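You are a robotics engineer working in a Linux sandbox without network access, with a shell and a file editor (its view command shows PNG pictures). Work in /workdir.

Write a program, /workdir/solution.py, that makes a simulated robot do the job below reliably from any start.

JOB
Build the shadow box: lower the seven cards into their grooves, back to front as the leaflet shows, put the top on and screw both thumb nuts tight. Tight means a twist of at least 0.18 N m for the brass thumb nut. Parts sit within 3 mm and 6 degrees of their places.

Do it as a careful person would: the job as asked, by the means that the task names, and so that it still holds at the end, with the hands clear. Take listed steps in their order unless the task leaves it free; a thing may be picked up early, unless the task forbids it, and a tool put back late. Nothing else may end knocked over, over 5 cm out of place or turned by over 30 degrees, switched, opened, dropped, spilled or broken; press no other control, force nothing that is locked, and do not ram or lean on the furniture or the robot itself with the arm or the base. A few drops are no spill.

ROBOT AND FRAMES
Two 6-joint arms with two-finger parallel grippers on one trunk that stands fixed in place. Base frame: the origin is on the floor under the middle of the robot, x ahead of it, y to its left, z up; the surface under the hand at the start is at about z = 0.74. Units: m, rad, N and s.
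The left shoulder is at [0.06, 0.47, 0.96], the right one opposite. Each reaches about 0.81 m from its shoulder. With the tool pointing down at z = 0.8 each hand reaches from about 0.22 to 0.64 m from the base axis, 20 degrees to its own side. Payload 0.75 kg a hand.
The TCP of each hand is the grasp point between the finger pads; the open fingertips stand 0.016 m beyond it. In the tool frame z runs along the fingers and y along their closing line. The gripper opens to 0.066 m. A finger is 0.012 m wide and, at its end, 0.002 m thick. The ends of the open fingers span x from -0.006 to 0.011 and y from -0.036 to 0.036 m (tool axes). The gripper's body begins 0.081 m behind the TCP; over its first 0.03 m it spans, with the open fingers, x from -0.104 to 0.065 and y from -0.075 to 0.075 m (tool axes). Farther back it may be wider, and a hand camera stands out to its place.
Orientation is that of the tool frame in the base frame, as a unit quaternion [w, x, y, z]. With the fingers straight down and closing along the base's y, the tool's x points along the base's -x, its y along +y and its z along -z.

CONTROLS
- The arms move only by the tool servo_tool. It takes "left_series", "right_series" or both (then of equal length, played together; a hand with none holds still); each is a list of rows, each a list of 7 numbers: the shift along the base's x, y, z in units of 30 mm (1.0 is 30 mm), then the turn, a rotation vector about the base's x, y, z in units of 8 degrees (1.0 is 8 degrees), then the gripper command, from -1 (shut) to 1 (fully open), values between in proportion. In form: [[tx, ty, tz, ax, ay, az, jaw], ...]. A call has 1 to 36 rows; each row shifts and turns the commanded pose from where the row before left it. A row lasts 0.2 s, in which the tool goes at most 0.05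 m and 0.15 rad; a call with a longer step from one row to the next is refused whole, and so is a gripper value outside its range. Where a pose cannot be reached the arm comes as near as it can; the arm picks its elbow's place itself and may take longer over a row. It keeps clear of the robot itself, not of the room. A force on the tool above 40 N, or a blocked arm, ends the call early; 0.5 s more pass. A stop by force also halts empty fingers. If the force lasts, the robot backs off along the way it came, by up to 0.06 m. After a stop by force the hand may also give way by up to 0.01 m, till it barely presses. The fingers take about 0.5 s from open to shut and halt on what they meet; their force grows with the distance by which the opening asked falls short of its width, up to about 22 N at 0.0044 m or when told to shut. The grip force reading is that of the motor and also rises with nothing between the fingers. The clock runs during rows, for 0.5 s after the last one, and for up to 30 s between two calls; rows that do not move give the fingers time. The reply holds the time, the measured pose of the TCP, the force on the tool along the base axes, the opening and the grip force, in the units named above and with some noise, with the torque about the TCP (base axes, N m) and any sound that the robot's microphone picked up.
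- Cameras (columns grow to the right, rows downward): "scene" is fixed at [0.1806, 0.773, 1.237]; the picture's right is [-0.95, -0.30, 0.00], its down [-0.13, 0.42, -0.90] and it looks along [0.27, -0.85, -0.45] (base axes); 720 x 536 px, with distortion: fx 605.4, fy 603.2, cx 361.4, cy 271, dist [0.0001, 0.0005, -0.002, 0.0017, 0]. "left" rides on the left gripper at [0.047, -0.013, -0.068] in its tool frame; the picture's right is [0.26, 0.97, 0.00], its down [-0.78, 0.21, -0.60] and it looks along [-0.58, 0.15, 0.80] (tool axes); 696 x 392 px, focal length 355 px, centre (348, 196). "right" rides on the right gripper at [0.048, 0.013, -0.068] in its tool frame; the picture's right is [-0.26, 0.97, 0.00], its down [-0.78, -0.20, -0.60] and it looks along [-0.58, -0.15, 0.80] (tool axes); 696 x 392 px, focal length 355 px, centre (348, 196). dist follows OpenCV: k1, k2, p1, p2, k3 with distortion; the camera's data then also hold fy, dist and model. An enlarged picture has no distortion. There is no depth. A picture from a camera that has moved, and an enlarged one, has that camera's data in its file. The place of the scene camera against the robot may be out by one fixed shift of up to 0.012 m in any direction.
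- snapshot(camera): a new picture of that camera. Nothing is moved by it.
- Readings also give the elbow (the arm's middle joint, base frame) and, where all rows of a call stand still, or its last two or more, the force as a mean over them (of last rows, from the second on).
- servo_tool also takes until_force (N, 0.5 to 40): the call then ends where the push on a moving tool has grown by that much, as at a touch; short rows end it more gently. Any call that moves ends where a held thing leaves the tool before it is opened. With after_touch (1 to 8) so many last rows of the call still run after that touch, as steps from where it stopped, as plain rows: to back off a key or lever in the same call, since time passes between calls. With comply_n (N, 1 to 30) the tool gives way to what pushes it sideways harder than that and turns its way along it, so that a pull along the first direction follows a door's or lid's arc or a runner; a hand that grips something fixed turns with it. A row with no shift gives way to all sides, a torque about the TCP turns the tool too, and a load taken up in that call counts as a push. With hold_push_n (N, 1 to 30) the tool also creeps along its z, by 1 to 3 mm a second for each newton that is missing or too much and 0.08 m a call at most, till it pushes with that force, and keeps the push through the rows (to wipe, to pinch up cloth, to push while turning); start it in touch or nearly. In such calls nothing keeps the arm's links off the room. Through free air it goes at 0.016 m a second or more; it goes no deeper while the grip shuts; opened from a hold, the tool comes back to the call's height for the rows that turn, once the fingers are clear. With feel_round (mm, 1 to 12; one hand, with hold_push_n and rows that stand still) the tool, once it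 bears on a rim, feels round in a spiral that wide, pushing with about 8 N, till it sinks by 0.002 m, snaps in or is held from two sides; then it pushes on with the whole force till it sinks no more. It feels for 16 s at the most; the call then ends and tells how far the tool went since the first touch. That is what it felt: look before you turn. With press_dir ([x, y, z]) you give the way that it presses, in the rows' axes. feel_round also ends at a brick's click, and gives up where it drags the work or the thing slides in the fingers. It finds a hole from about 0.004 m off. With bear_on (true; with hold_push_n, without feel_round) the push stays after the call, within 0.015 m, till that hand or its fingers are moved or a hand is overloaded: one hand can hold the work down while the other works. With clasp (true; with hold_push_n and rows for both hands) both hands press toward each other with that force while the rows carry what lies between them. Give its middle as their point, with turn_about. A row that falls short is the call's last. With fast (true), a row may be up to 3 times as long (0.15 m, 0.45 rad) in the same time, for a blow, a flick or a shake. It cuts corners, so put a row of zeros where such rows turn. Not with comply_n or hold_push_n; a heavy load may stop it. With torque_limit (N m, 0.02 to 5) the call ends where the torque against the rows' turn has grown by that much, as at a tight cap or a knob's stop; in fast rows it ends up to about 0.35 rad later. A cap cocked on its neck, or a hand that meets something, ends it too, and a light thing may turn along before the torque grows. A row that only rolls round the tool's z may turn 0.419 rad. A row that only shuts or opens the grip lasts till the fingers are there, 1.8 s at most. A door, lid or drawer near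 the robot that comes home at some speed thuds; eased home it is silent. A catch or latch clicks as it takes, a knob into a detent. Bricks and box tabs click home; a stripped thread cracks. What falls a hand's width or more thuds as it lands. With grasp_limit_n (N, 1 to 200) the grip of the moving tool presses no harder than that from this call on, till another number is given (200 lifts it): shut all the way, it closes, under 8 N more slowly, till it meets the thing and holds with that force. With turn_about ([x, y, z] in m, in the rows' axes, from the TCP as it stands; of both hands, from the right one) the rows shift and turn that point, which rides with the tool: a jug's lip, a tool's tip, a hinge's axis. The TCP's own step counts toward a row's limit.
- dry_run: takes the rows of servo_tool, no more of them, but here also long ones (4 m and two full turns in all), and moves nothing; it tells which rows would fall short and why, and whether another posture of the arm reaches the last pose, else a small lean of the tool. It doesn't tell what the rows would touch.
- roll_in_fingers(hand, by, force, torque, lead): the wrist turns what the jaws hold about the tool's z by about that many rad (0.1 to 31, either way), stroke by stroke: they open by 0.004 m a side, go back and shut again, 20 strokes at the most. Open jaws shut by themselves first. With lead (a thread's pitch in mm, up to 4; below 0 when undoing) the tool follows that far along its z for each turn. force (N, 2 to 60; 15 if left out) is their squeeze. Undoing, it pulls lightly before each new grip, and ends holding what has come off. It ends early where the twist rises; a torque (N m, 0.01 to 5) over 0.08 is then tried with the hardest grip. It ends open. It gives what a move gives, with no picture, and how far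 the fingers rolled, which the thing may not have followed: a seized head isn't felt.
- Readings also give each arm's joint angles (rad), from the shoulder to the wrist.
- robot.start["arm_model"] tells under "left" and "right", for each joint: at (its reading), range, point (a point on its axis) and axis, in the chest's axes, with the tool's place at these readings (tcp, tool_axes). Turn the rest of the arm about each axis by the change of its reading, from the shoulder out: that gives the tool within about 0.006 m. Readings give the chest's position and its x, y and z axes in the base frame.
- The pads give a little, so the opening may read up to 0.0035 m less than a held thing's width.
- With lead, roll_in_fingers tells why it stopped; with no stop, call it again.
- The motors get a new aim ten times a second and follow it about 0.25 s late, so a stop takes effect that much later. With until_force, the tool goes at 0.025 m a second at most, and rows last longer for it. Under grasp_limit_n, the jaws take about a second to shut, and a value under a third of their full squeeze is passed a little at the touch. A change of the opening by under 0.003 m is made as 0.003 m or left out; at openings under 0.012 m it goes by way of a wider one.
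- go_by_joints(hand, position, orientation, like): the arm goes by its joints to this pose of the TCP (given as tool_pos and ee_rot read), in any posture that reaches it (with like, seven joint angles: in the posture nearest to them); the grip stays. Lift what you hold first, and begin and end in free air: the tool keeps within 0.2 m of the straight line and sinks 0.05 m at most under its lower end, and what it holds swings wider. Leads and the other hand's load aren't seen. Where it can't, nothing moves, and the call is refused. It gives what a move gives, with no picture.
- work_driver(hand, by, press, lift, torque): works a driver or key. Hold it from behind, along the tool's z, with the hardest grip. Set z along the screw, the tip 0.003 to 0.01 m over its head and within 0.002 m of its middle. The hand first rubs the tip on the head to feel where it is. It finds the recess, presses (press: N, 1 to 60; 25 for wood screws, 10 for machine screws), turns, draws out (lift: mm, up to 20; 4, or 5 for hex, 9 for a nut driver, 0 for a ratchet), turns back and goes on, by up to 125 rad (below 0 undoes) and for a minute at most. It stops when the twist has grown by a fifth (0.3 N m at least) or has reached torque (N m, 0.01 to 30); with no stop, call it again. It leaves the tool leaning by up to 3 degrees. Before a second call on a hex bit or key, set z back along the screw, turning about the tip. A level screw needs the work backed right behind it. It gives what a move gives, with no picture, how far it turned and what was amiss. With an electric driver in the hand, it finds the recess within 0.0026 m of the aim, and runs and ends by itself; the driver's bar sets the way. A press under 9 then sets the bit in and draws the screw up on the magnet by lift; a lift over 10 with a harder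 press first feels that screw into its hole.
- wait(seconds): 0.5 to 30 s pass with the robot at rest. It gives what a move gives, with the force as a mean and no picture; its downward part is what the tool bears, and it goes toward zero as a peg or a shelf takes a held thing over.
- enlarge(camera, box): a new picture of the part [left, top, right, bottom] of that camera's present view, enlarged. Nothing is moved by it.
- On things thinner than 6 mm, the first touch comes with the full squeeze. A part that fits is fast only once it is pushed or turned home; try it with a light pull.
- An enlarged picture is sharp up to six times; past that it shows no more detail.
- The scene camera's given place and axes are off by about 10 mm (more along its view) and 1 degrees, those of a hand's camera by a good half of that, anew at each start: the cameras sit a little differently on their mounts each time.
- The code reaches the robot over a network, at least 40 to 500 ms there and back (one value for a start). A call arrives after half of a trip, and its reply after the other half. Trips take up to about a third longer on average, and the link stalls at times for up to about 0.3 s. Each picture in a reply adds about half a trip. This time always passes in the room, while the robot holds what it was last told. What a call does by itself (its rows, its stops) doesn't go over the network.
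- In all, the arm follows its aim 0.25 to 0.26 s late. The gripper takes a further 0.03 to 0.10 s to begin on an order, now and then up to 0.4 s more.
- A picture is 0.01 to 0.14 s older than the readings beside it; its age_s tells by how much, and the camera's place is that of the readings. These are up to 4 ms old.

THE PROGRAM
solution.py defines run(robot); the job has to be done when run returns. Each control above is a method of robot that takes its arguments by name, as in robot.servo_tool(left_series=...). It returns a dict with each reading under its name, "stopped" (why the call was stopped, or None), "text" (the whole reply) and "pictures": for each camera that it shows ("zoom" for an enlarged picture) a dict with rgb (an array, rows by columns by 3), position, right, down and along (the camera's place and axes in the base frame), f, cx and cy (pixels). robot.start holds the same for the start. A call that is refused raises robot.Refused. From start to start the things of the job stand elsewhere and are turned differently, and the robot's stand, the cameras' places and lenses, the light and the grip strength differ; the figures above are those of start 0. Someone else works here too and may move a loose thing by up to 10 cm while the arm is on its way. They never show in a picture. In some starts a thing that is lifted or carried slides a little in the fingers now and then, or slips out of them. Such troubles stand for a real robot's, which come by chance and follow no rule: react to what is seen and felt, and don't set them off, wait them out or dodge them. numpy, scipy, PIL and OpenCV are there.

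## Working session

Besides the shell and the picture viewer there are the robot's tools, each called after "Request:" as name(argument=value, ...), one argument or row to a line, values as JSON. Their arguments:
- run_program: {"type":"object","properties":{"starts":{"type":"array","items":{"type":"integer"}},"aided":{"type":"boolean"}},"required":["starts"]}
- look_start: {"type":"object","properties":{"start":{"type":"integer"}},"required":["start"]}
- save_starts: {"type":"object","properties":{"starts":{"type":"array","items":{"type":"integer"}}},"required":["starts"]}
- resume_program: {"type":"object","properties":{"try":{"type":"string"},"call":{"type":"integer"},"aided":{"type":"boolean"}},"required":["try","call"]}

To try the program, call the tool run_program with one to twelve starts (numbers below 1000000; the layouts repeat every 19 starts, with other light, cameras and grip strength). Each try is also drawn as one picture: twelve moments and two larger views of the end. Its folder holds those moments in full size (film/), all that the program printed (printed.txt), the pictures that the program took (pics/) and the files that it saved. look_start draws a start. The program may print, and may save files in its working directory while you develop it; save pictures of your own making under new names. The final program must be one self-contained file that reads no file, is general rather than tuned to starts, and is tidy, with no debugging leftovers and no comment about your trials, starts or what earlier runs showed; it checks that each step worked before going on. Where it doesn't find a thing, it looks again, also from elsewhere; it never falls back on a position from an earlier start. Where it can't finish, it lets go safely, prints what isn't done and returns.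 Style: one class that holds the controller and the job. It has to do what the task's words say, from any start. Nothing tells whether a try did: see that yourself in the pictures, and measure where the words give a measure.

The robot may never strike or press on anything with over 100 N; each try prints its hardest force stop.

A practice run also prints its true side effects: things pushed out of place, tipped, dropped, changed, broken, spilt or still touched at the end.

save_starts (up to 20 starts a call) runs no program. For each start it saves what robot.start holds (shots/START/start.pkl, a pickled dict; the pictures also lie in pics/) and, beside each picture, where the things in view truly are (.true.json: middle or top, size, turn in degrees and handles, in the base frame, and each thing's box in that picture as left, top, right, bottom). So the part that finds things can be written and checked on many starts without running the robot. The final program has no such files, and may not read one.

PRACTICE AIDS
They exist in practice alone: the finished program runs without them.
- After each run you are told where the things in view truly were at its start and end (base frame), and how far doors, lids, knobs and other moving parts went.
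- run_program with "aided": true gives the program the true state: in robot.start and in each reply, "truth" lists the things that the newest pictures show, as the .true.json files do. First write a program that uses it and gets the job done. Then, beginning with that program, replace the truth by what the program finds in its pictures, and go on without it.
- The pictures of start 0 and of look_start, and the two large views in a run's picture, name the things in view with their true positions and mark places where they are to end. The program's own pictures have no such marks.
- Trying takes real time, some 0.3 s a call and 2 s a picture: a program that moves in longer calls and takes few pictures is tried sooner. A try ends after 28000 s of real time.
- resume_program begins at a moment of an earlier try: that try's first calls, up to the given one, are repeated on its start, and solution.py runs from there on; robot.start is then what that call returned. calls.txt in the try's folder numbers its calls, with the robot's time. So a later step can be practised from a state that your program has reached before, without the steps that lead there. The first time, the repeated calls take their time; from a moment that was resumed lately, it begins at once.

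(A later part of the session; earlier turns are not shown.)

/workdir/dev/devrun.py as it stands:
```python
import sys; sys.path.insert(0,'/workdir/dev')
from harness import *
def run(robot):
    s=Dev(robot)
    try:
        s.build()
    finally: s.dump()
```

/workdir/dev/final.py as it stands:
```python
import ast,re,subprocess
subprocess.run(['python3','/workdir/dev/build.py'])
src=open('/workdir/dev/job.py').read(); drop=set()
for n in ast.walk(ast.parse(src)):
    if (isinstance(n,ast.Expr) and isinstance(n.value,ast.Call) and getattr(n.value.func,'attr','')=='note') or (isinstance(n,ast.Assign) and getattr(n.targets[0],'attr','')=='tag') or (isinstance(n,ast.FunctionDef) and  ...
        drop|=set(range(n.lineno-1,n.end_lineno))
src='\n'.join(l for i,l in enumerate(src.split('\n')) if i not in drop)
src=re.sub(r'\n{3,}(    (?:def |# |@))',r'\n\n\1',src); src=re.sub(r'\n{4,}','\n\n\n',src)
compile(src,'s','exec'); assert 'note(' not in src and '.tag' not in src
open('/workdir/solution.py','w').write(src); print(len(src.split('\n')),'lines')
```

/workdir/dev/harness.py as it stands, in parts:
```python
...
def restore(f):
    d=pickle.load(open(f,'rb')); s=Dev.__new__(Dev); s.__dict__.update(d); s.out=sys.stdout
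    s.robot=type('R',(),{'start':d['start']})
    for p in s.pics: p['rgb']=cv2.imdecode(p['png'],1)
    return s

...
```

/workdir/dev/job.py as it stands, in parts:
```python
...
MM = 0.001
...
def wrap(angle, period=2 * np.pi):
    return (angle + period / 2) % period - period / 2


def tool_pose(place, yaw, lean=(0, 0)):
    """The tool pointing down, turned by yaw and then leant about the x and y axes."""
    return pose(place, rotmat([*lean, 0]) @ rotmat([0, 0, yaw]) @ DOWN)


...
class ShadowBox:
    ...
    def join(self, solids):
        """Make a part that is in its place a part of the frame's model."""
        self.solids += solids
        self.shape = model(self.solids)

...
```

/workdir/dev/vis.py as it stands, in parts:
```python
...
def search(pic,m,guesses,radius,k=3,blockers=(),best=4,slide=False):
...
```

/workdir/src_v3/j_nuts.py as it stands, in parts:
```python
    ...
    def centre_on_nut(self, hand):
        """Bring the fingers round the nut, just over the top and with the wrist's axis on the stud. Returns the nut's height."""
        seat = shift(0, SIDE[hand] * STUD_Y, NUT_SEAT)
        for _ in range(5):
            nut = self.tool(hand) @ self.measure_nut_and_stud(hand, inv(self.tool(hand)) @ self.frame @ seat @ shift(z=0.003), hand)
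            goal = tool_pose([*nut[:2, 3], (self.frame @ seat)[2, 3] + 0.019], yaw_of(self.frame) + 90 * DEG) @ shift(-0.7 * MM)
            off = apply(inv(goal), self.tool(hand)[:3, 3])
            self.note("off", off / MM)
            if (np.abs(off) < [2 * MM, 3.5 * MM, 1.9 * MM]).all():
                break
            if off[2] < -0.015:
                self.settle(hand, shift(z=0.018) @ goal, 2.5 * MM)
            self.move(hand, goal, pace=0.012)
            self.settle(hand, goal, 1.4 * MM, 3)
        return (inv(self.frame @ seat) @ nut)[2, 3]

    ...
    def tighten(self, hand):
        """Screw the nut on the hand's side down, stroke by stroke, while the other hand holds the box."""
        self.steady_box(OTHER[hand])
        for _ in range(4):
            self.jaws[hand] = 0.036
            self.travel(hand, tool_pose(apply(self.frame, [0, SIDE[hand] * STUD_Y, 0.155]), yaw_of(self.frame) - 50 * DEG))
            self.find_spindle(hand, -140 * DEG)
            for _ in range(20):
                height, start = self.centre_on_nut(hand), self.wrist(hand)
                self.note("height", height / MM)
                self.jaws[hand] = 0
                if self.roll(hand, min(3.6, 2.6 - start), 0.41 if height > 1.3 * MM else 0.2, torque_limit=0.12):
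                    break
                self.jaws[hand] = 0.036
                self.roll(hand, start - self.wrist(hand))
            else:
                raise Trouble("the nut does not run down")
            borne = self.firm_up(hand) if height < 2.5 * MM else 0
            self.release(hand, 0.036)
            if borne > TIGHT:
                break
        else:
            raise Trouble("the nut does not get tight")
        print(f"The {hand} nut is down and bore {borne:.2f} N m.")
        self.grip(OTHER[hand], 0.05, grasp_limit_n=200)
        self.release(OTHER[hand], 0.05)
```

```bash
cd /workdir && python3 dev/rep.py 041 | grep -E '==|!!|tighten' | cut -c1-220; cat > /tmp/t1.py <<'EOF'
import sys,glob; sys.path.insert(0,'/workdir/dev')
from harness import *
for d in sorted(glob.glob('/workdir/runs/041_start*')):
    s=restore(d+'/log.pkl'); L=open(d+'/log.txt').read().split('\n')
    c=[int(l.split()[0]) for l in L if 'STEP tightening' in l or 'STEP putting the box' in l]
    print(d[-3:],c)
    for side,name in ((-1,'right'),(1,'left')):
        seq=[]
        for p in s.pics:
            if p['call']>c[0] and p['truth']:
                fr=[t for t in p['truth'] if 'frame' in t['name']]
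                for t in p['truth']:
                    if 'nut' in t['name'] and fr and (t['centre'][1]-fr[0]['centre'][1])*side>0: seq.append((p['call'],round(wrap(t['yaw']-fr[0]['yaw'],360)),t['centre'][2]))
        print('   ',name,' '.join('%d:%d'%v[:2] for v in seq[-14:]))
EOF
python3 /tmp/t1.py | head -12; python3 -c "
import sys; sys.path.insert(0,'/workdir/dev')
from harness import *
s=restore('/workdir/runs/041_start152/log.pkl'); print(s.pics[-1]['truth'])"; grep TRUTH runs/041_start152/log.txt | head -3
```

```text
== 041_start152 498 828.7 DU
273 tightening the right nut     n= 74 Fz   2 q 0.81 box 0.65 strokes 12 h 0.216 twist 0.099 0.205 0.245 0.193 0.194 0.155 0.259 0.212 0.316 G 33.2
347 tightening the left nut      n=133 Fz   6 q 0.78 box 0.95 strokes 13 h 0.271 twist 0.128 0.162 0.153 0.188 0.096 0.085 -0.062 -0.075 0.008 0.348 0.34 G 33.6
== 041_start153 474 971.9 DU
262 tightening the right nut     n= 91 Fz   3 q 0.76 box 0.55 strokes 13 h 0.533 twist 0.148 0.229 0.23 0.25 0.236 0.33 0.295 G 33.2
353 tightening the left nut      n=105 Fz   6 q 0.77 box 0.94 strokes 11 h 1.238 twist 0.217 0.257 0.256 0.241 0.282 0.323 G 32.5
== 041_start154 532 930.3 DU
      !! 202 361.9    servo_tool STOP stopped in row 6 (left hand): the held thing left the tool; the commanded pose is now the measured one ['heard: thud', 'stopped in row 6 (left hand): the held thing left the tool; th
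      !! 202 361.9 TROUBLE putting the top on it has slipped out of the fingers
282 tightening the right nut     n=129 Fz   7 q 0.73 box 0.39 strokes 13 h 1.374 twist 0.203 0.202 0.094 0.104 0.084 0.154 0.134 0.174 0.165 0.338 0.367 G 32.8
411 tightening the left nut      n=102 Fz   2 q 0.83 box 0.74 strokes 11 h 0.484 twist 0.125 0.129 0.158 0.188 0.246 0.317 0.218 0.241 0.306 G 32.5
== 041_start155 479 771.0 DU
267 tightening the right nut     n= 67 Fz   1 q 0.75 box 0.69 strokes 13 h 0.362 twist 0.097 0.204 0.183 0.222 0.252 0.242 0.301 0.27 0.315 G 25.0
334 tightening the left nut      n=129 Fz   7 q 0.72 box 0.74 strokes 11 h 0.799 twist 0.211 0.208 0.258 0.279 0.27 0.271 0.276 0.271 0.222 G 25.1
== 041_start156 496 767.4 DU
281 tightening the right nut     n=105 Fz   5 q 0.82 box 0.61 strokes 12 h 0.876 twist 0.125 0.239 0.226 0.305 0.306 G 21.4
386 tightening the left nut      n= 93 Fz   4 q 0.79 box 0.72 strokes 11 h 0.657 twist 0.175 0.209 0.308 0.237 0.284 0.24 0.255 0.236 0.251 G 20.6
== 041_start157 557 895.0 DU
254 tightening the right nut     n=136 Fz   7 q 0.26 box 0.28 strokes 14 h 1.656 twist 0.138 0.099 0.091 0.16 0.199 0.178 0.127 0.141 0.142 0.149 0.152 0.189 0.119 G 28.1
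      !! 385 610.2    servo_tool STOP stopped in row 3 (right hand): the held thing left the tool; the commanded pose is now the measured one ['stopped in row 3 (right hand): the held thing left the tool; the commanded p
      !! 390 620.0 TROUBLE tightening the right nut the nut is not at the fingers
390 tightening the right nut     n= 38 Fz   4 q 0.75 box 0.60 strokes 1 h 1.599 twist -0.01 0.078 0.125 0.208 0.305 0.106 0.159 0.18 0.2 G 28.0
428 tightening the left nut      n=112 Fz   8 q 0.81 box 0.81 strokes 11 h 1.399 twist 0.214 0.224 0.302 0.299 G 28.1
== 041_start158 463 754.5 DU
287 tightening the right nut     n= 96 Fz   7 q 0.82 box 0.61 strokes 12 h 0.324 twist 0.164 0.132 0.201 0.159 0.269 0.294 0.286 0.333 G 32.8
383 tightening the left nut      n= 78 Fz   2 q 0.72 box 0.94 strokes 11 h 0.74 twist 0.21 0.245 0.272 0.256 0.267 0.278 0.33 G 33.1
== 041_start159 455 810.9 DU
      !! 220 387.8 TROUBLE putting the left nut on it has slipped out of the fingers
283 tightening the right nut     n= 85 Fz   5 q 0.80 box 0.64 strokes 13 h -0.11 twist 0.176 0.251 0.279 0.309 0.24 0.292 0.321 G 29.5
368 tightening the left nut      n= 85 Fz   5 q 0.80 box 0.95 strokes 11 h 1.078 twist 0.24 0.246 0.247 0.278 0.191 0.237 0.248 0.144 0.148 G 29.1
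== 041_start160 575 943.7 DU
      !! 226 382.1 TROUBLE putting the top on it does not lie on the frame
      !! 327 527.0 TROUBLE putting the right nut on it has slipped out of the fingers
362 tightening the right nut     n= 91 Fz   4 q 0.75 box 0.58 strokes 12 h 0.936 twist 0.163 0.213 0.222 0.241 0.275 0.265 0.258 0.346 G 32.9
453 tightening the left nut      n=105 Fz   4 q 0.78 box 0.63 strokes 11 h 1.211 twist 0.201 0.201 0.252 0.252 0.239 0.345 0.32 G 33.3
== 041_start162 530 895.4 DU
284 tightening the right nut     n=123 Fz   6 q 0.77 box 0.56 strokes 13 h 1.506 twist 0.089 0.203 0.243 0.316 0.369 G 32.6
407 tightening the left nut      n=106 Fz   7 q 0.78 box 0.95 strokes 13 h 0.701 twist 0.12 0.149 0.109 0.11 -0.111 -0.085 -0.019 0.081 0.163 0.187 0.228 0.307 0.371 G 32.8
== 041_start166 594 994.4 DU
306 tightening the right nut     n=124 Fz   4 q 0.72 box 0.61 strokes 12 h 1.065 twist 0.117 0.261 0.291 0.269 0.291 0.256 0.335 0.31 G 21.0
430 tightening the left nut      n=149 Fz   9 q 0.75 box 0.77 strokes 12 h 0.537 twist 0.207 0.215 0.208 0.261 0.2 0.207 0.172 0.205 0.137 0.174 0.324 0.338 G 20.9
== 041_start169 451 753.4 DU
265 tightening the right nut     n= 66 Fz   2 q 0.78 box 0.62 strokes 13 h 0.078 twist 0.147 0.165 0.221 0.231 0.257 0.294 0.295 0.344 G 25.6
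331 tightening the left nut      n=101 Fz   4 q 0.69 box 0.94 strokes 11 h 1.199 twist 0.151 0.182 0.161 0.227 0.218 0.268 0.324 0.251 0.31 G 25.2
152 [273, 347, 480]
    right 417:-156 420:-156 425:-156 429:-156 432:-156 437:-156 442:-156 444:-156 447:-156 452:-156 467:-156 472:-156 483:-156 496:-155
    left 417:58 420:-140 425:-140 429:-140 432:13 437:13 442:13 444:13 447:176 452:176 467:174 472:174 483:161 496:161
153 [262, 353, 458]
    right 404:137 409:137 412:137 414:137 417:137 422:137 425:137 430:137 433:137 438:137 441:137 446:137 461:138 472:138
    left 404:-75 409:-75 412:85 414:85 417:-121 422:-121 425:42 430:42 433:-164 438:-165 441:-5 446:-5 461:-172 472:-173
154 [282, 411, 513]
    right 460:28 463:28 466:28 471:28 473:28 476:28 481:28 484:28 487:28 492:28 495:28 498:28 516:28 530:28
    left 460:-75 463:-75 466:84 471:84 473:84 476:-122 481:-122 484:41 487:-166 492:-166 495:-4 498:-4 516:-178 530:-178
155 [267, 334, 463]
    right 410:130 413:130 416:130 419:130 422:130 427:130 430:130 435:130 440:130 442:130 445:130 448:130 466:130 477:130
    left 410:106 413:106 416:-94 419:-94 422:61 427:61 430:-139 435:-139 440:-139 442:-139 445:15 448:15 466:-155 477:-155
[{'name': 'black tree card', 'centre': [0.47, -0.041, 0.797], 'size': [0.118, 0.002, 0.084], 'yaw': -90.0, 'tilt': 0, 'foot_top_z': [0.755, 0.839]}, {'name': 'green meadow card', 'centre': [0.479, -0.04, 0.797], 'size': [0.118, 0.002, 0.084], 'yaw': -90.0, 'tilt': 0, 'foot_top_z': [0.755, 0.839]}, {'name': 'teal pine wood card', 'centre': [0.488, -0.041, 0.797], 'size': [0.118, 0.002, 0.084], 'yaw': -90.0, 'tilt': 0, 'foot_top_z': [0.755, 0.839]}, {'name': 'blue hill card', 'centre': [0.497, -0.04, 0.797], 'size': [0.118, 0.002, 0.084], 'yaw': -90.0, 'tilt': 0, 'foot_top_z': [0.755, 0.839]}, {'name':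 'oak top with a knob', 'centre': [0.497, -0.041, 0.851], 'size': [0.16, 0.087, 0.023], 'yaw': -90.0, 'tilt': 0, 'foot_top_z': [0.84, 0.863]}, {'name': 'brass thumb nut', 'centre': [0.496, 0.026, 0.852], 'size': [0.026, 0.026, 0.013], 'yaw': 71.0, 'tilt': 0, 'foot_top_z': [0.846, 0.859]}, {'name': 'brass thumb nut', 'centre': [0.497, -0.108, 0.852], 'size': [0.026, 0.026, 0.013], 'yaw': 115.0, 'tilt': 0, 'foot_top_z': [0.846, 0.859]}, {'name': 'grooved oak frame', 'centre': [0.496, -0.041, 0.802], 'size': [0.164, 0.094, 0.115], 'yaw': -90.0, 'tilt': 0, 'foot_top_z': [0.745, 0.86]}, {'name': 'shadow box project tray', 'centre': [0.48, -0.04, 0.75], 'size': [0.8, 0.31, 0.021], 'yaw': -90.0, 'tilt': 0, 'foot_top_z': [0.74, 0.761]}, {'name': 'shadow box leaflet', 'centre': [0.764, -0.124, 0.873], 'size': [0.42, 0.193, 0.265], 'yaw': -91.0, 'tilt': 0, 'foot_top_z': [0.74, 1.005]}]
333 565.9 TRUTH before firm right [{}, {}, {}]
342 577.5 TRUTH after firm right [{}, {}, {}]
347 584.2 TRUTH after tighten right [{}, {}, {}]
```

```bash
cd /workdir && cat > /tmp/t2.py <<'EOF'
import sys,glob,re; sys.path.insert(0,'/workdir/dev')
from harness import *
for d in sorted(glob.glob('/workdir/runs/041_start*')):
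    s=restore(d+'/log.pkl'); L=open(d+'/log.txt').read().split('\n'); P=open(d+'/printed.txt').read()
    c=[int(l.split()[0]) for l in L if 'STEP tightening' in l]
    for side,name in ((-1,'right'),(1,'left')):
        seq=[]
        for p in s.pics:
            if p['call']>c[0]-2 and p['truth']:
                fr=[t for t in p['truth'] if 'frame' in t['name']]
                for t in p['truth']:
                    if 'nut' in t['name'] and fr and (t['centre'][1]-fr[0]['centre'][1])*side>0: seq.append((t['yaw']-fr[0]['yaw'],t['centre'][2]))
        a=np.array([v[0] for v in seq]); steps=-wrap(np.diff(a)+150,360)+150
        print(d[-3:],name,'total %5d'%steps.sum(),re.search(name+r' nut is down and bore (\S+)',P).group(1),'steps',[int(v) for v in steps if abs(v)>1.5])
EOF
python3 /tmp/t2.py
```

```text
152 right total  2186 0.26 steps [189, 188, 186, 193, 183, 180, 179, 180, 180, 181, 179, 169]
152 left total  2248 0.34 steps [206, 207, 201, 206, 199, 206, 199, 207, 198, 207, 197, 2, 13]
153 right total  2203 0.31 steps [190, 190, 192, 61, 190, 192, 187, 182, 180, 180, 180, 179, 102]
153 left total  2202 0.30 steps [-2, 204, 209, 204, 203, 207, 200, 206, 197, 206, 200, 167]
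154 right total  2219 0.35 steps [197, 197, 196, 198, 194, 197, 205, 197, 200, 194, 199, 44]
154 left total  2208 0.28 steps [207, 206, 206, 200, 206, 201, 206, 197, 207, 198, 174]
155 right total  2186 0.29 steps [190, 182, 179, 179, 180, 181, 179, 180, 179, 179, 178, 184, 18]
155 left total  2187 0.27 steps [194, 206, 199, 205, 199, 205, 200, 205, 200, 206, 170]
156 right total  2185 0.31 steps [195, 195, 179, 180, 180, 180, 181, 195, 204, 187, 194, 116]
156 left total  2187 0.27 steps [4, 208, 206, 200, 207, 199, 206, 198, 206, 198, 206, 149]
157 right total  2261 0.26 steps [190, 196, 182, 178, 183, 182, 190, 191, 198, 185, 182, 183, 22]
157 left total  2217 0.30 steps [-2, -10, 7, -13, 206, 206, 201, 206, 198, 207, 201, 206, 198, 207, 198]
158 right total  2188 0.31 steps [185, 182, 185, 185, 192, 184, 184, 178, 180, 181, 180, 173]
158 left total  2036 0.30 steps [206, 205, 204, 206, 200, 206, 200, 205, 200, 205]
159 right total  2191 0.31 steps [181, 178, 181, 180, 180, 178, 182, 181, 180, 178, 181, 180, 30]
159 left total  2037 0.26 steps [204, 209, 205, 205, 206, 199, 206, 199, 206, 200]
160 right total  2188 0.30 steps [188, 188, 192, 188, 183, 175, 184, 179, 178, 180, 180, 173]
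160 left total  2184 0.33 steps [-2, -12, 206, 205, 202, 206, 199, 207, 198, 206, 199, 206, 167]
162 right total  2190 0.34 steps [187, 191, 183, 179, 181, 180, 179, 179, 181, 180, 180, 179, 11]
162 left total  2235 0.34 steps [-10, 206, 206, 199, 205, 201, 206, 197, 207, 198, 206, 199, 16]
166 right total  2183 0.32 steps [189, 189, 191, 187, 179, 181, 182, 179, 182, 180, 181, 170]
166 left total  2241 0.33 steps [207, 196, 205, 200, 206, 199, 205, 198, 206, 201, 211, 6]
169 right total  2188 0.32 steps [189, 192, 185, 181, 180, 181, 178, 177, 180, 174, 173, 170, 30]
169 left total  2244 0.30 steps [207, 206, 201, 206, 201, 206, 197, 206, 201, 208, 206]
```

```bash
cd /workdir && awk '$1>=335 && $1<=428' runs/041_start157/log.txt | grep -v "  mv" | cut -c1-200
```

```text
335 535.6 nut 0.835 [-0.    0.26 -0.97  0.13 -0.06  0.  ] [ 0.7  -0.67 16.7 ] in frame [ -0.   -66.74 102.63]
335 535.6 box 0.57 [-0.01  0.44  0.51  0.28  0.08 -0.03]
335 535.6 off [-0.01  0.64  0.34]
335 535.6 height 1.958
338 542.1 nut 0.827 [-0.37 -0.26 -1.42 -0.09  0.23 -0.01] [ 1.55  0.51 20.41] in frame [ -0.37 -67.26 102.18]
338 542.1 box 0.616 [-0.58  0.07  0.18  0.31 -0.06  0.  ]
338 542.1 off [-0.72 -0.55 -3.3 ]
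343 547.4 nut 0.843 [ 0.42  0.31 -1.46  0.39 -0.01 -0.03] [-0.12 -1.37 15.59] in frame [  0.42 -66.69 102.14]
343 547.4 box 0.584 [ 0.35  0.45  0.23  0.28 -0.15 -0.03]
343 547.4 off [0.74 1.27 1.79]
343 547.4 height 1.613
344 551.5    servo_tool STOP stopped in row 10 (right hand): the torque grew by the amount asked; the commanded pose is now the measured one ['stopped in row 10 (right hand): the torque grew by the am
344 551.5 TRUTH before firm right [{}, {}, {}]
345 552.9 twist 0.138 0.023 2.431 28.1
346 554.1 twist 0.099 0.023 2.468 28.1
347 555.4 twist 0.091 0.023 2.511 28.0
348 556.6 twist 0.16 0.023 2.552 28.2
349 557.8 twist 0.199 0.023 2.589 27.7
350 559.0 twist 0.178 0.023 2.632 28.0
351 560.3 twist 0.127 0.023 2.668 28.1
352 561.5 twist 0.141 0.023 2.706 28.5
353 562.7 twist 0.142 0.023 2.751 27.7
353 562.7 TRUTH after firm right [{}, {}, {}]
357 571.0 wobble [11.99 14.   -0.26]
358 571.0 nut 0.838 [-1.49  0.32 -1.38 -0.32  0.28 -0.  ] [-0.47 -2.49 61.8 ] in frame [ -1.49 -66.68 102.22]
358 571.0 box 0.615 [-0.52  0.59  0.43  0.39  0.27 -1.24]
358 571.0 off [  1.37  -0.68 -44.57]
366 580.8 nut 0.826 [ 0.03  0.47 -1.31  0.11  0.11 -0.  ] [ 0.16 -0.2  17.13] in frame [  0.03 -66.53 102.29]
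366 580.8 box 0.572 [-0.06  0.64  0.49  0.26 -0.2  -0.16]
366 580.8 off [0.5  0.14 0.28]
366 580.8 height 1.593
367 582.8    servo_tool STOP stopped in row 4 (right hand): the torque grew by the amount asked; the commanded pose is now the measured one ['stopped in row 4 (right hand): the torque grew by the amou
367 582.8 TRUTH before firm right [{}, {}, {}]
368 584.2 twist 0.149 0.022 -0.31 28.4
369 586.0 TRUTH after firm right [{}, {}, {}]
373 595.8 wobble [10.82 14.35 -0.82]
374 595.8 nut 0.84 [ 8.77  4.89 -1.19 -0.41  0.6   0.  ] [ -6.32 -10.32  58.02] in frame [  8.77 -62.11 102.41]
374 595.8 box 0.308 [ 4.28  5.02  0.22  0.21 -0.25  0.78]
374 595.8 off [  3.48   8.87 -41.34]
380 602.8 nut 0.826 [ 9.14  5.03 -1.34  0.21  0.08 -0.  ] [ 0.93  0.08 17.05] in frame [  9.14 -61.97 102.26]
380 602.8 box 0.287 [ 7.17  5.48  0.3  -0.21 -0.01  0.89]
380 602.8 off [-0.18 -0.04  0.29]
380 602.8 height 1.656
381 604.8    servo_tool STOP stopped in row 4 (right hand): the torque grew by the amount asked; the commanded pose is now the measured one ['stopped in row 4 (right hand): the torque grew by the amou
381 604.8 TRUTH before firm right [{}, {}, {}]
382 606.1 twist 0.152 0.022 -0.399 27.8
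383 607.4 twist 0.189 0.022 -0.361 28.0
384 608.6 twist 0.119 0.022 -0.319 28.6
385 610.2    servo_tool STOP stopped in row 3 (right hand): the held thing left the tool; the commanded pose is now the measured one ['stopped in row 3 (right hand): the held thing left the tool; the 
385 610.2 TRUTH after firm right [{}, {}, {}]
389 620.0 wobble [15.21 12.17 -0.72]
390 620.0 nut 0.26
390 620.0 TROUBLE tightening the right nut the nut is not at the fingers
390 620.0 STEP tightening the right nut
398 634.1 frame 0.578 [17.54 12.2   0.82  0.62 -0.26 10.59]
401 646.0 nut 0.841 [ 1.46 -2.29  4.08 -1.07  0.06 -0.  ] [ 4.56 -0.43 42.44] in frame [  1.46  64.71 107.68]
406 658.8 wobble [24.89  7.85 -0.67]
407 658.8 nut 0.758 [-1.42 -0.39 -1.87 -1.37  0.03 -0.  ] [-11.13  -5.46  58.06] in frame [ -1.42 -67.39 101.73]
407 658.8 box 0.673 [-1.37 -1.28 -0.61 -0.14  0.06 -0.44]
407 658.8 off [  4.25   6.19 -41.76]
413 667.4 nut 0.841 [ 0.88  0.84 -0.81  0.3   0.06 -0.  ] [ 1.23 -0.13 16.42] in frame [  0.88 -66.16 102.79]
413 667.4 box 0.604 [ 0.83  1.08  1.36  0.38 -0.14 -0.2 ]
413 667.4 off [-0.51  0.21  0.98]
413 667.4 height 1.599
414 669.5    servo_tool STOP stopped in row 4 (right hand): the torque grew by the amount asked; the commanded pose is now the measured one ['stopped in row 4 (right hand): the torque grew by the amou
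414 669.5 TRUTH before firm right [{}, {}, {}]
415 670.9 twist -0.01 0.023 -0.481 28.0
416 672.1 twist 0.078 0.023 -0.45 28.1
417 673.3 twist 0.125 0.023 -0.412 28.2
418 674.5 twist 0.208 0.023 -0.38 27.9
419 675.7 twist 0.305 0.023 -0.344 27.9
420 677.0 twist 0.106 0.023 -0.294 28.1
421 678.2 twist 0.159 0.023 -0.252 28.3
422 679.4 twist 0.18 0.023 -0.214 28.0
423 680.6 twist 0.2 0.023 -0.174 28.1
423 680.6 TRUTH after firm right [{}, {}, {}]
428 687.0 TRUTH after tighten right [{}, {}, {}]
428 687.0 STEP tightening the left nut
```

```bash
cd /workdir && cat > /tmp/t3.py <<'EOF'
import glob,re,numpy as np
rows=[]
for d in sorted(glob.glob('/workdir/runs/03[6-9]_start*')+glob.glob('/workdir/runs/04*_start*')):
    try: L=open(d+'/log.txt').read().split('\n')
    except: continue
    step=None; tw=[]; last=None; n=0
    def flush():
        global tw,n
        if tw:
            t=np.array([v[0] for v in tw]); m=max((t+np.r_[0,t[:-1]])/2)
            rows.append((step,d[-12:],n,last,m,tw[0][1],tw[-1][1],len(tw),tw[0][3],tw[0][2])); n+=1
        tw=[]
    for l in L:
        w=l.split()
        if len(w)<3: continue
        if w[2]=='twist': tw.append([float(v) for v in w[3:7]]); continue
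        if w[2]=='TRUTH': continue
        flush()
        if w[2]=='STEP': step=w[5] if 'tighten' in l else None; n=0
        if w[2]=='nut' and step and 'in frame' in l: last=np.array(re.findall(r'\[(.*?)\]',l)[1].split(),float)
        if w[2]=='STEP' and 'tighten' in l: step='right' if 'right' in l else 'left'
rows=[r for r in rows if r[0]]
for hand in('right','left'):
    R=sorted([r for r in rows if r[0]==hand],key=lambda r:r[3][0])
    print(hand,len(R))
    for r in R: print('  ',r[1],r[2],'x %5.1f y %5.1f z %5.1f'%tuple(r[3]),'most %.2f op %.3f %.3f n %d G %.0f w %.1f'%r[4:], '<<' if r[4]<.235 else '')
EOF
python3 /tmp/t3.py
```

```text
right 43
   040_start143 0 x  -1.1 y  -1.0 z  16.4 most 0.31 op 0.023 0.023 n 4 G 33 w 1.6 
   039_start134 0 x  -0.4 y   0.7 z  18.0 most 0.27 op 0.023 0.023 n 9 G 28 w 1.6 
   038_start125 0 x  -0.4 y   0.7 z  17.7 most 0.30 op 0.023 0.023 n 6 G 27 w -0.2 
   040_start151 0 x  -0.3 y  -0.7 z  18.3 most 0.32 op 0.023 0.023 n 5 G 33 w 1.2 
   041_start157 0 x  -0.1 y  -1.4 z  15.6 most 0.19 op 0.023 0.023 n 9 G 28 w 2.4 <<
   038_start119 0 x  -0.0 y  -0.2 z  19.5 most 0.34 op 0.023 0.023 n 9 G 23 w -0.4 
   039_start130 0 x   0.0 y   0.5 z  17.7 most 0.27 op 0.023 0.023 n 9 G 29 w 1.0 
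   039_start116 0 x   0.1 y   1.8 z  21.2 most 0.30 op 0.023 0.023 n 7 G 34 w -0.5 
   041_start157 1 x   0.2 y  -0.2 z  17.1 most 0.07 op 0.022 0.022 n 1 G 28 w -0.3 <<
   038_start132 0 x   0.2 y   0.5 z  17.3 most 0.34 op 0.023 0.023 n 7 G 33 w 1.5 
   038_start114 0 x   0.3 y  -0.5 z  19.4 most 0.30 op 0.023 0.023 n 5 G 33 w -0.2 
   041_start152 0 x   0.3 y  -0.4 z  18.9 most 0.26 op 0.023 0.023 n 9 G 33 w 2.2 
   040_start145 0 x   0.4 y  -2.0 z  19.1 most 0.30 op 0.023 0.023 n 8 G 33 w 1.3 
   040_start141 0 x   0.4 y  -0.8 z  17.6 most 0.30 op 0.023 0.024 n 8 G 21 w 1.7 
   040_start146 0 x   0.4 y  -0.5 z  18.3 most 0.30 op 0.023 0.023 n 6 G 29 w 0.9 
   038_start120 0 x   0.5 y   0.3 z  20.1 most 0.31 op 0.023 0.023 n 8 G 33 w 0.0 
   039_start122 1 x   0.6 y   0.1 z  16.9 most 0.31 op 0.023 0.023 n 7 G 29 w 0.9 
   041_start155 0 x   0.6 y  -1.2 z  18.9 most 0.29 op 0.023 0.023 n 9 G 25 w -0.4 
   041_start154 1 x   0.6 y   0.6 z  19.3 most 0.35 op 0.023 0.023 n 2 G 33 w -0.8 
   040_start142 0 x   0.7 y  -0.4 z  20.1 most 0.30 op 0.023 0.023 n 6 G 33 w 2.5 
   038_start131 0 x   0.7 y  -1.3 z  18.8 most 0.31 op 0.023 0.024 n 9 G 27 w 2.2 
   041_start154 0 x   0.7 y  -0.3 z  15.8 most 0.20 op 0.023 0.023 n 9 G 33 w -0.5 <<
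   040_start147 0 x   0.8 y   0.7 z  20.0 most 0.31 op 0.025 0.025 n 4 G 33 w 1.1 
   041_start156 0 x   0.8 y   0.7 z  17.8 most 0.31 op 0.023 0.023 n 5 G 21 w 1.7 
   041_start158 0 x   0.8 y   0.3 z  19.1 most 0.31 op 0.023 0.023 n 8 G 33 w 2.3 
   040_start149 0 x   0.8 y  -0.3 z  18.7 most 0.34 op 0.023 0.023 n 9 G 33 w -0.3 
   039_start122 0 x   0.9 y   0.5 z  15.2 most 0.11 op 0.023 0.023 n 9 G 29 w 1.5 <<
   041_start157 2 x   0.9 y   0.1 z  17.1 most 0.17 op 0.022 0.022 n 3 G 28 w -0.4 <<
   038_start121 0 x   0.9 y  -0.1 z  17.7 most 0.33 op 0.023 0.023 n 9 G 34 w 1.1 
   041_start159 0 x   1.0 y   0.9 z  20.7 most 0.31 op 0.023 0.023 n 7 G 30 w -0.2 
   040_start148 0 x   1.0 y  -0.9 z  20.0 most 0.30 op 0.023 0.023 n 8 G 27 w 1.9 
   041_start153 0 x   1.1 y   3.0 z  20.0 most 0.31 op 0.023 0.023 n 7 G 33 w 1.1 
   040_start150 0 x   1.1 y  -0.7 z  18.6 most 0.35 op 0.023 0.023 n 9 G 33 w 2.1 
   038_start116 0 x   1.1 y   0.3 z  18.1 most 0.31 op 0.024 0.024 n 3 G 33 w 2.4 
   041_start157 0 x   1.2 y  -0.1 z  16.4 most 0.26 op 0.023 0.023 n 9 G 28 w -0.5 
   041_start160 0 x   1.3 y   2.1 z  19.5 most 0.30 op 0.023 0.023 n 8 G 33 w 2.3 
   038_start117 0 x   1.4 y   0.5 z  18.8 most 0.32 op 0.024 0.024 n 7 G 28 w 2.1 
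   041_start166 0 x   1.4 y   0.5 z  17.6 most 0.32 op 0.023 0.024 n 8 G 21 w 2.4 
   041_start162 0 x   1.6 y   0.2 z  17.7 most 0.34 op 0.023 0.023 n 5 G 33 w -0.4 
   039_start118 0 x   1.7 y   1.1 z  20.8 most 0.34 op 0.023 0.023 n 9 G 33 w -0.1 
   041_start169 0 x   1.7 y   1.1 z  18.7 most 0.32 op 0.023 0.023 n 8 G 26 w 0.1 
   040_start144 0 x   1.8 y   0.8 z  19.4 most 0.31 op 0.023 0.023 n 7 G 24 w -0.2 
   039_start124 0 x   2.5 y  -1.6 z  21.0 most 0.33 op 0.023 0.023 n 7 G 32 w 2.2 
left 44
   040_start150 0 x  -0.7 y   1.0 z  19.3 most 0.32 op 0.023 0.023 n 8 G 32 w 0.9 
   039_start124 0 x  -0.4 y  -1.7 z  17.6 most 0.34 op 0.023 0.023 n 8 G 33 w 0.7 
   038_start116 0 x  -0.3 y   0.9 z  17.9 most 0.31 op 0.024 0.024 n 4 G 33 w 0.5 
   041_start160 0 x  -0.1 y  -1.4 z  17.2 most 0.33 op 0.023 0.023 n 7 G 33 w 0.6 
   041_start162 1 x   0.1 y  -1.1 z  18.7 most 0.34 op 0.024 0.024 n 4 G 33 w -2.3 
   040_start149 0 x   0.1 y   1.0 z  17.5 most 0.31 op 0.023 0.023 n 8 G 33 w 0.7 
   041_start154 0 x   0.2 y   0.2 z  19.0 most 0.28 op 0.025 0.025 n 9 G 32 w 0.4 
   038_start119 0 x   0.2 y   0.4 z  21.9 most 0.27 op 0.023 0.023 n 9 G 23 w 0.7 
   040_start148 0 x   0.3 y  -1.0 z  18.0 most 0.29 op 0.023 0.023 n 9 G 28 w 0.6 
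   041_start155 0 x   0.3 y   0.7 z  19.4 most 0.27 op 0.023 0.024 n 9 G 25 w 0.7 
   041_start157 0 x   0.3 y  -0.3 z  17.6 most 0.30 op 0.023 0.023 n 4 G 28 w 1.1 
   041_start152 0 x   0.3 y  -1.7 z  18.3 most 0.17 op 0.025 0.023 n 9 G 34 w -2.4 <<
   041_start169 0 x   0.4 y   0.5 z  17.9 most 0.30 op 0.023 0.023 n 9 G 25 w 1.1 
   039_start118 0 x   0.5 y   1.0 z  20.3 most 0.31 op 0.023 0.023 n 9 G 33 w 0.4 
   038_start117 0 x   0.5 y  -0.7 z  25.5 most 0.30 op 0.024 0.025 n 5 G 28 w -2.1 
   038_start125 1 x   0.5 y  -1.3 z  17.7 most 0.34 op 0.023 0.023 n 9 G 27 w -2.1 
   040_start145 0 x   0.6 y  -0.6 z  18.0 most 0.30 op 0.023 0.023 n 8 G 33 w 1.3 
   041_start162 0 x   0.6 y  -1.4 z  18.9 most 0.13 op 0.025 0.023 n 9 G 33 w -2.3 <<
   040_start146 0 x   0.6 y  -0.0 z  17.3 most 0.33 op 0.024 0.024 n 4 G 29 w -2.3 
   039_start130 0 x   0.7 y   0.5 z  16.8 most 0.29 op 0.023 0.023 n 9 G 29 w 0.2 
   040_start142 0 x   0.7 y   0.7 z  16.7 most 0.31 op 0.023 0.023 n 6 G 32 w 1.0 
   038_start114 0 x   0.8 y   0.8 z  18.7 most 0.34 op 0.024 0.025 n 4 G 33 w -2.3 
   040_start144 0 x   0.8 y  -0.1 z  17.7 most 0.13 op 0.025 0.023 n 9 G 24 w -2.2 <<
   039_start122 0 x   0.8 y   1.3 z  17.5 most 0.20 op 0.025 0.024 n 9 G 28 w 1.3 <<
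   041_start159 0 x   0.9 y   1.1 z  17.6 most 0.26 op 0.025 0.025 n 9 G 29 w 0.7 
   040_start144 1 x   0.9 y   0.8 z  17.6 most 0.30 op 0.023 0.024 n 7 G 24 w -2.4 
   041_start158 0 x   0.9 y  -0.9 z  19.0 most 0.30 op 0.023 0.023 n 7 G 33 w 0.2 
   040_start147 0 x   0.9 y  -0.3 z  17.4 most 0.32 op 0.025 0.025 n 5 G 33 w 0.7 
   039_start116 0 x   1.1 y   0.1 z  16.8 most 0.31 op 0.025 0.025 n 5 G 33 w 0.9 
   038_start125 0 x   1.1 y  -0.0 z  17.3 most 0.15 op 0.024 0.023 n 9 G 27 w -2.4 <<
   038_start120 0 x   1.1 y  -1.3 z  19.0 most 0.31 op 0.025 0.025 n 7 G 33 w 0.2 
   039_start134 0 x   1.1 y  -0.6 z  17.6 most 0.31 op 0.023 0.023 n 7 G 28 w 1.1 
   040_start151 0 x   1.2 y  -0.2 z  17.3 most 0.28 op 0.025 0.025 n 9 G 33 w 0.2 
   041_start166 0 x   1.3 y   1.5 z  17.1 most 0.23 op 0.025 0.025 n 9 G 21 w 1.2 <<
   041_start156 0 x   1.4 y   0.8 z  17.7 most 0.27 op 0.023 0.024 n 9 G 21 w 0.1 
   040_start141 0 x   1.5 y  -2.6 z  17.4 most 0.31 op 0.023 0.023 n 6 G 21 w 0.5 
   039_start122 1 x   1.5 y  -0.1 z  19.9 most 0.30 op 0.023 0.023 n 4 G 29 w -2.2 
   040_start143 0 x   1.6 y  -0.1 z  17.7 most 0.30 op 0.025 0.025 n 3 G 33 w 0.1 
   038_start131 0 x   1.7 y   0.5 z  18.8 most 0.31 op 0.023 0.024 n 7 G 27 w 0.9 
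   041_start152 1 x   1.7 y  -0.7 z  18.2 most 0.34 op 0.024 0.024 n 2 G 33 w -2.4 
   038_start132 0 x   1.8 y   0.6 z  18.6 most 0.30 op 0.025 0.025 n 5 G 33 w 0.3 
   041_start153 0 x   1.9 y  -1.4 z  17.6 most 0.30 op 0.025 0.025 n 6 G 32 w 0.4 
   041_start166 1 x   1.9 y   1.9 z  17.3 most 0.33 op 0.023 0.023 n 3 G 20 w -2.0 
   038_start121 0 x   2.0 y  -0.9 z  17.6 most 0.33 op 0.024 0.024 n 7 G 32 w 0.8 
```

```bash
cd /workdir && awk '/STEP putting the top on/{f=1} /STEP putting the left nut/{f=0} f' runs/041_start160/log.txt | cut -c1-210
```

```text
202 339.7 STEP putting the top on
203 343.6   mv left [479. 361. 984.] [-5. -7.  6.] err [-2.7 -0.6 -3.2] 1.1deg st 0.499 F [-9.5, 2.8, -5.6] op 0.0658
204 343.6 find top 0.831 [593.17 360.58 757.95   0.3    0.24  83.07]
205 350.2   mv right [ 335. -152.  954.] [65. 26. -7.] err [-0.2  0.6  6.8] 3.0deg st 0.382 F [1.4, 2.1, -0.7] op 0.0661
206 354.6   mv left [592. 359. 835.] [ 53.  16. -12.] err [-1.7 -0.1 -5.7] 2.0deg st 0.524 F [-7.1, 3.5, -0.5] op 0.0658
207 354.6 top 0.756 [ 0.01 -0.05 -1.91 -0.73 -0.31 -0.03]
208 356.2   mv left [592. 359. 803.] [ 53.  16. -12.] err [0.9 1.8 3.7] 0.2deg st 0.519 F [-6.7, 2.6, -1.2] op 0.0418
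209 357.5   mv left [592. 359. 803.] [ 53.  16. -12.] err [-1.6 -0.3 -1. ] 0.4deg st 0.519 F [-4.5, 2.7, -0.5] op 0.0418
210 359.1   mv left [592. 359. 783.] [ 53.  16. -12.] err [-2.5 -1.1 -1.7] 0.4deg st 0.518 F [-3.8, 1.5, 0.5] op 0.0418
211 360.4   mv left [592. 359. 783.] [ 53.  16. -12.] err [ 0.5  0.3 -0.4] 0.4deg st 0.518 F [9.2, -3.0, -0.9] op 0.0418
212 362.0 grip 0.021 32.7
213 363.7   mv left [592. 359. 807.] [ 53.  16. -13.] err [-0.2 -0.5 -2.9] 0.3deg st 0.518 F [10.2, -4.0, -2.0] op 0.0206
214 365.6   mv left [592. 359. 913.] [ 53.  16. -13.] err [ 3.1 -1.8 -1. ] 0.4deg st 0.536 F [-4.6, 2.2, -3.7] op 0.0206
215 369.9   mv left [426.  -4. 913.] [-29. -10. -18.] err [ 1.1  1.3 -1.1] 1.7deg st 0.555 F [-4.4, 6.5, -3.2] op 0.0206
216 369.9 frame 0.668 [-0.12  0.03 -0.29 -0.2  -0.05 -0.16]
216 369.9 top 0.808 [  2.     1.16 142.89  -0.23   1.64   0.28] moved [ 1.3   0.58  0.78  0.   -0.01 -0.13]
217 372.0   mv left [425.  -4. 893.] [-29. -10. -18.] err [-0.9  1.6 -1.2] 0.2deg st 0.549 F [4.4, -7.2, -0.5] op 0.0206
218 372.0 frame 0.641 [-0.08 -0.05  0.14 -0.02  0.14 -0.01]
218 372.0 top 0.767 [ -1.36   1.29 122.49   0.05   0.02  -0.12] moved [-0.26 -0.38 -0.2  -0.11  0.08 -0.  ]
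219 374.0   mv left [425.  -4. 889.] [-29. -10. -18.] err [0.6 1.2 3.2] 0.2deg st 0.548 F [0.6, -1.3, -1.6] op 0.0206
219 374.0 off [0.46 1.14 0.67 1.15]
220 375.2   mv left [425.  -4. 889.] [-29. -10. -18.] err [ 0.2  0.4 -2. ] 0.3deg st 0.548 F [-4.6, 6.3, -2.4] op 0.0206
220 375.2 off [0.15 0.48 0.29 0.49]
221 376.9   mv left [425.  -4. 873.] [-29. -10. -18.] err [-0.4  0.9  1.1] 0.2deg st 0.545 F [1.9, -1.6, -1.6] op 0.0206
222 376.9 frame 0.703 [ 0.25  0.19 -0.29 -0.03 -0.2   0.03]
222 376.9 top 0.838 [ -0.05  -0.25 105.47  -0.1   -0.03  -0.09] moved [ 0.1  -0.82  0.07 -0.02 -0.05 -0.06]
223 379.3   mv left [425.  -3. 864.] [-29. -10. -18.] err [-2.5  2.2  1. ] 0.2deg st 0.542 F [1.9, -3.7, -1.6] op 0.0206
225 382.1   mv left [422.  -1. 915.] [-29. -10. -18.] err [-0.6 -0.5  2.4] 0.2deg st 0.550 F [3.1, -2.6, 0.0] op 0.0394
226 382.1 frame 0.64 [-0.99  3.02 -1.75  1.   -0.89  0.3 ]
226 382.1 top on 0.779 [ 0.08  0.63  1.13 -0.63  0.65  3.34]
226 382.1 TROUBLE putting the top on it does not lie on the frame
226 382.1 STEP putting the top on
229 386.3   mv left [422.  -2. 967.] [-28. -10. -18.] err [ 1.3 -3.7  0.7] 0.5deg st 0.564 F [6.5, -9.0, 3.1] op 0.0594
232 389.8   mv right [ 335. -153. 1011.] [65. 24. -5.] err [ 1.4  0.2 -0.8] 0.5deg st 0.420 F [0.9, -1.1, -1.4] op 0.0661
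233 392.5   mv left [333. 146. 950.] [-65. -26.  -7.] err [ 0.6  0.4 10.5] 1.1deg st 0.383 F [4.8, -5.4, 2.0] op 0.0661
234 392.5 frame 0.457 [-0.07 -1.73  1.09 -0.94  0.03 -0.03]
235 392.5 frame 0.648 [-0.22 -0.42  1.18 -0.14  0.58  0.05]
235 392.5 top on 0.785 [-0.33  0.25  1.12 -0.72  0.25  0.82]
```

```bash
cd /workdir && python3 - <<'EOF'
def sub(f,a,b):
    s=open(f).read(); assert s.count(a)==1,(f,a,s.count(a)); open(f,'w').write(s.replace(a,b))
sub('src/j_nuts.py','tool_pose([*nut[:2, 3], (self.frame @ seat)[2, 3] + 0.019], yaw_of','tool_pose(nut[:3, 3] + [0, 0, 0.02], yaw_of')
sub('src/j_nuts.py','if height < 2.5 * MM else 0','if height < 3 * MM else 0')
EOF
python3 dev/final.py; python3 -m pyflakes solution.py 2>&1 | head; python3 - <<'EOF'
import ast,re,collections
src=open('/workdir/solution.py').read(); t=ast.parse(src)
names=[]
for n in t.body:
    if isinstance(n,ast.FunctionDef): names.append(n.name)
    if isinstance(n,ast.Assign): names+=[x.id for tg in n.targets for x in ast.walk(tg) if isinstance(x,ast.Name)]
    if isinstance(n,ast.ClassDef): names+=[m.name for m in n.body if isinstance(m,ast.FunctionDef)]
print('unused',[n for n in names if len(re.findall(r'\b'+n+r'\b',src))<2])
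for f in ast.walk(t):
    if isinstance(f,ast.FunctionDef):
        st={x.id for x in ast.walk(f) if isinstance(x,ast.Name) and isinstance(x.ctx,ast.Store)}|{a.arg for a in f.args.args}
        ld={x.id for x in ast.walk(f) if isinstance(x,ast.Name) and isinstance(x.ctx,ast.Load)}
        if st-ld-{'_','self'}: print(f.name,st-ld-{'_','self'})
print(sorted((len(l),i) for i,l in enumerate(src.split('\n')))[-12:])
EOF
cp dev/devrun.py solution.py
```

```text
1359 lines
python3.13: No module named pyflakes
unused ['wrap', '__init__']
nut_is_on {'T'}
[(130, 492), (130, 1163), (131, 898), (131, 1151), (132, 809), (132, 1254), (134, 733), (136, 397), (137, 977), (138, 1085), (140, 1058), (146, 1067)]
```

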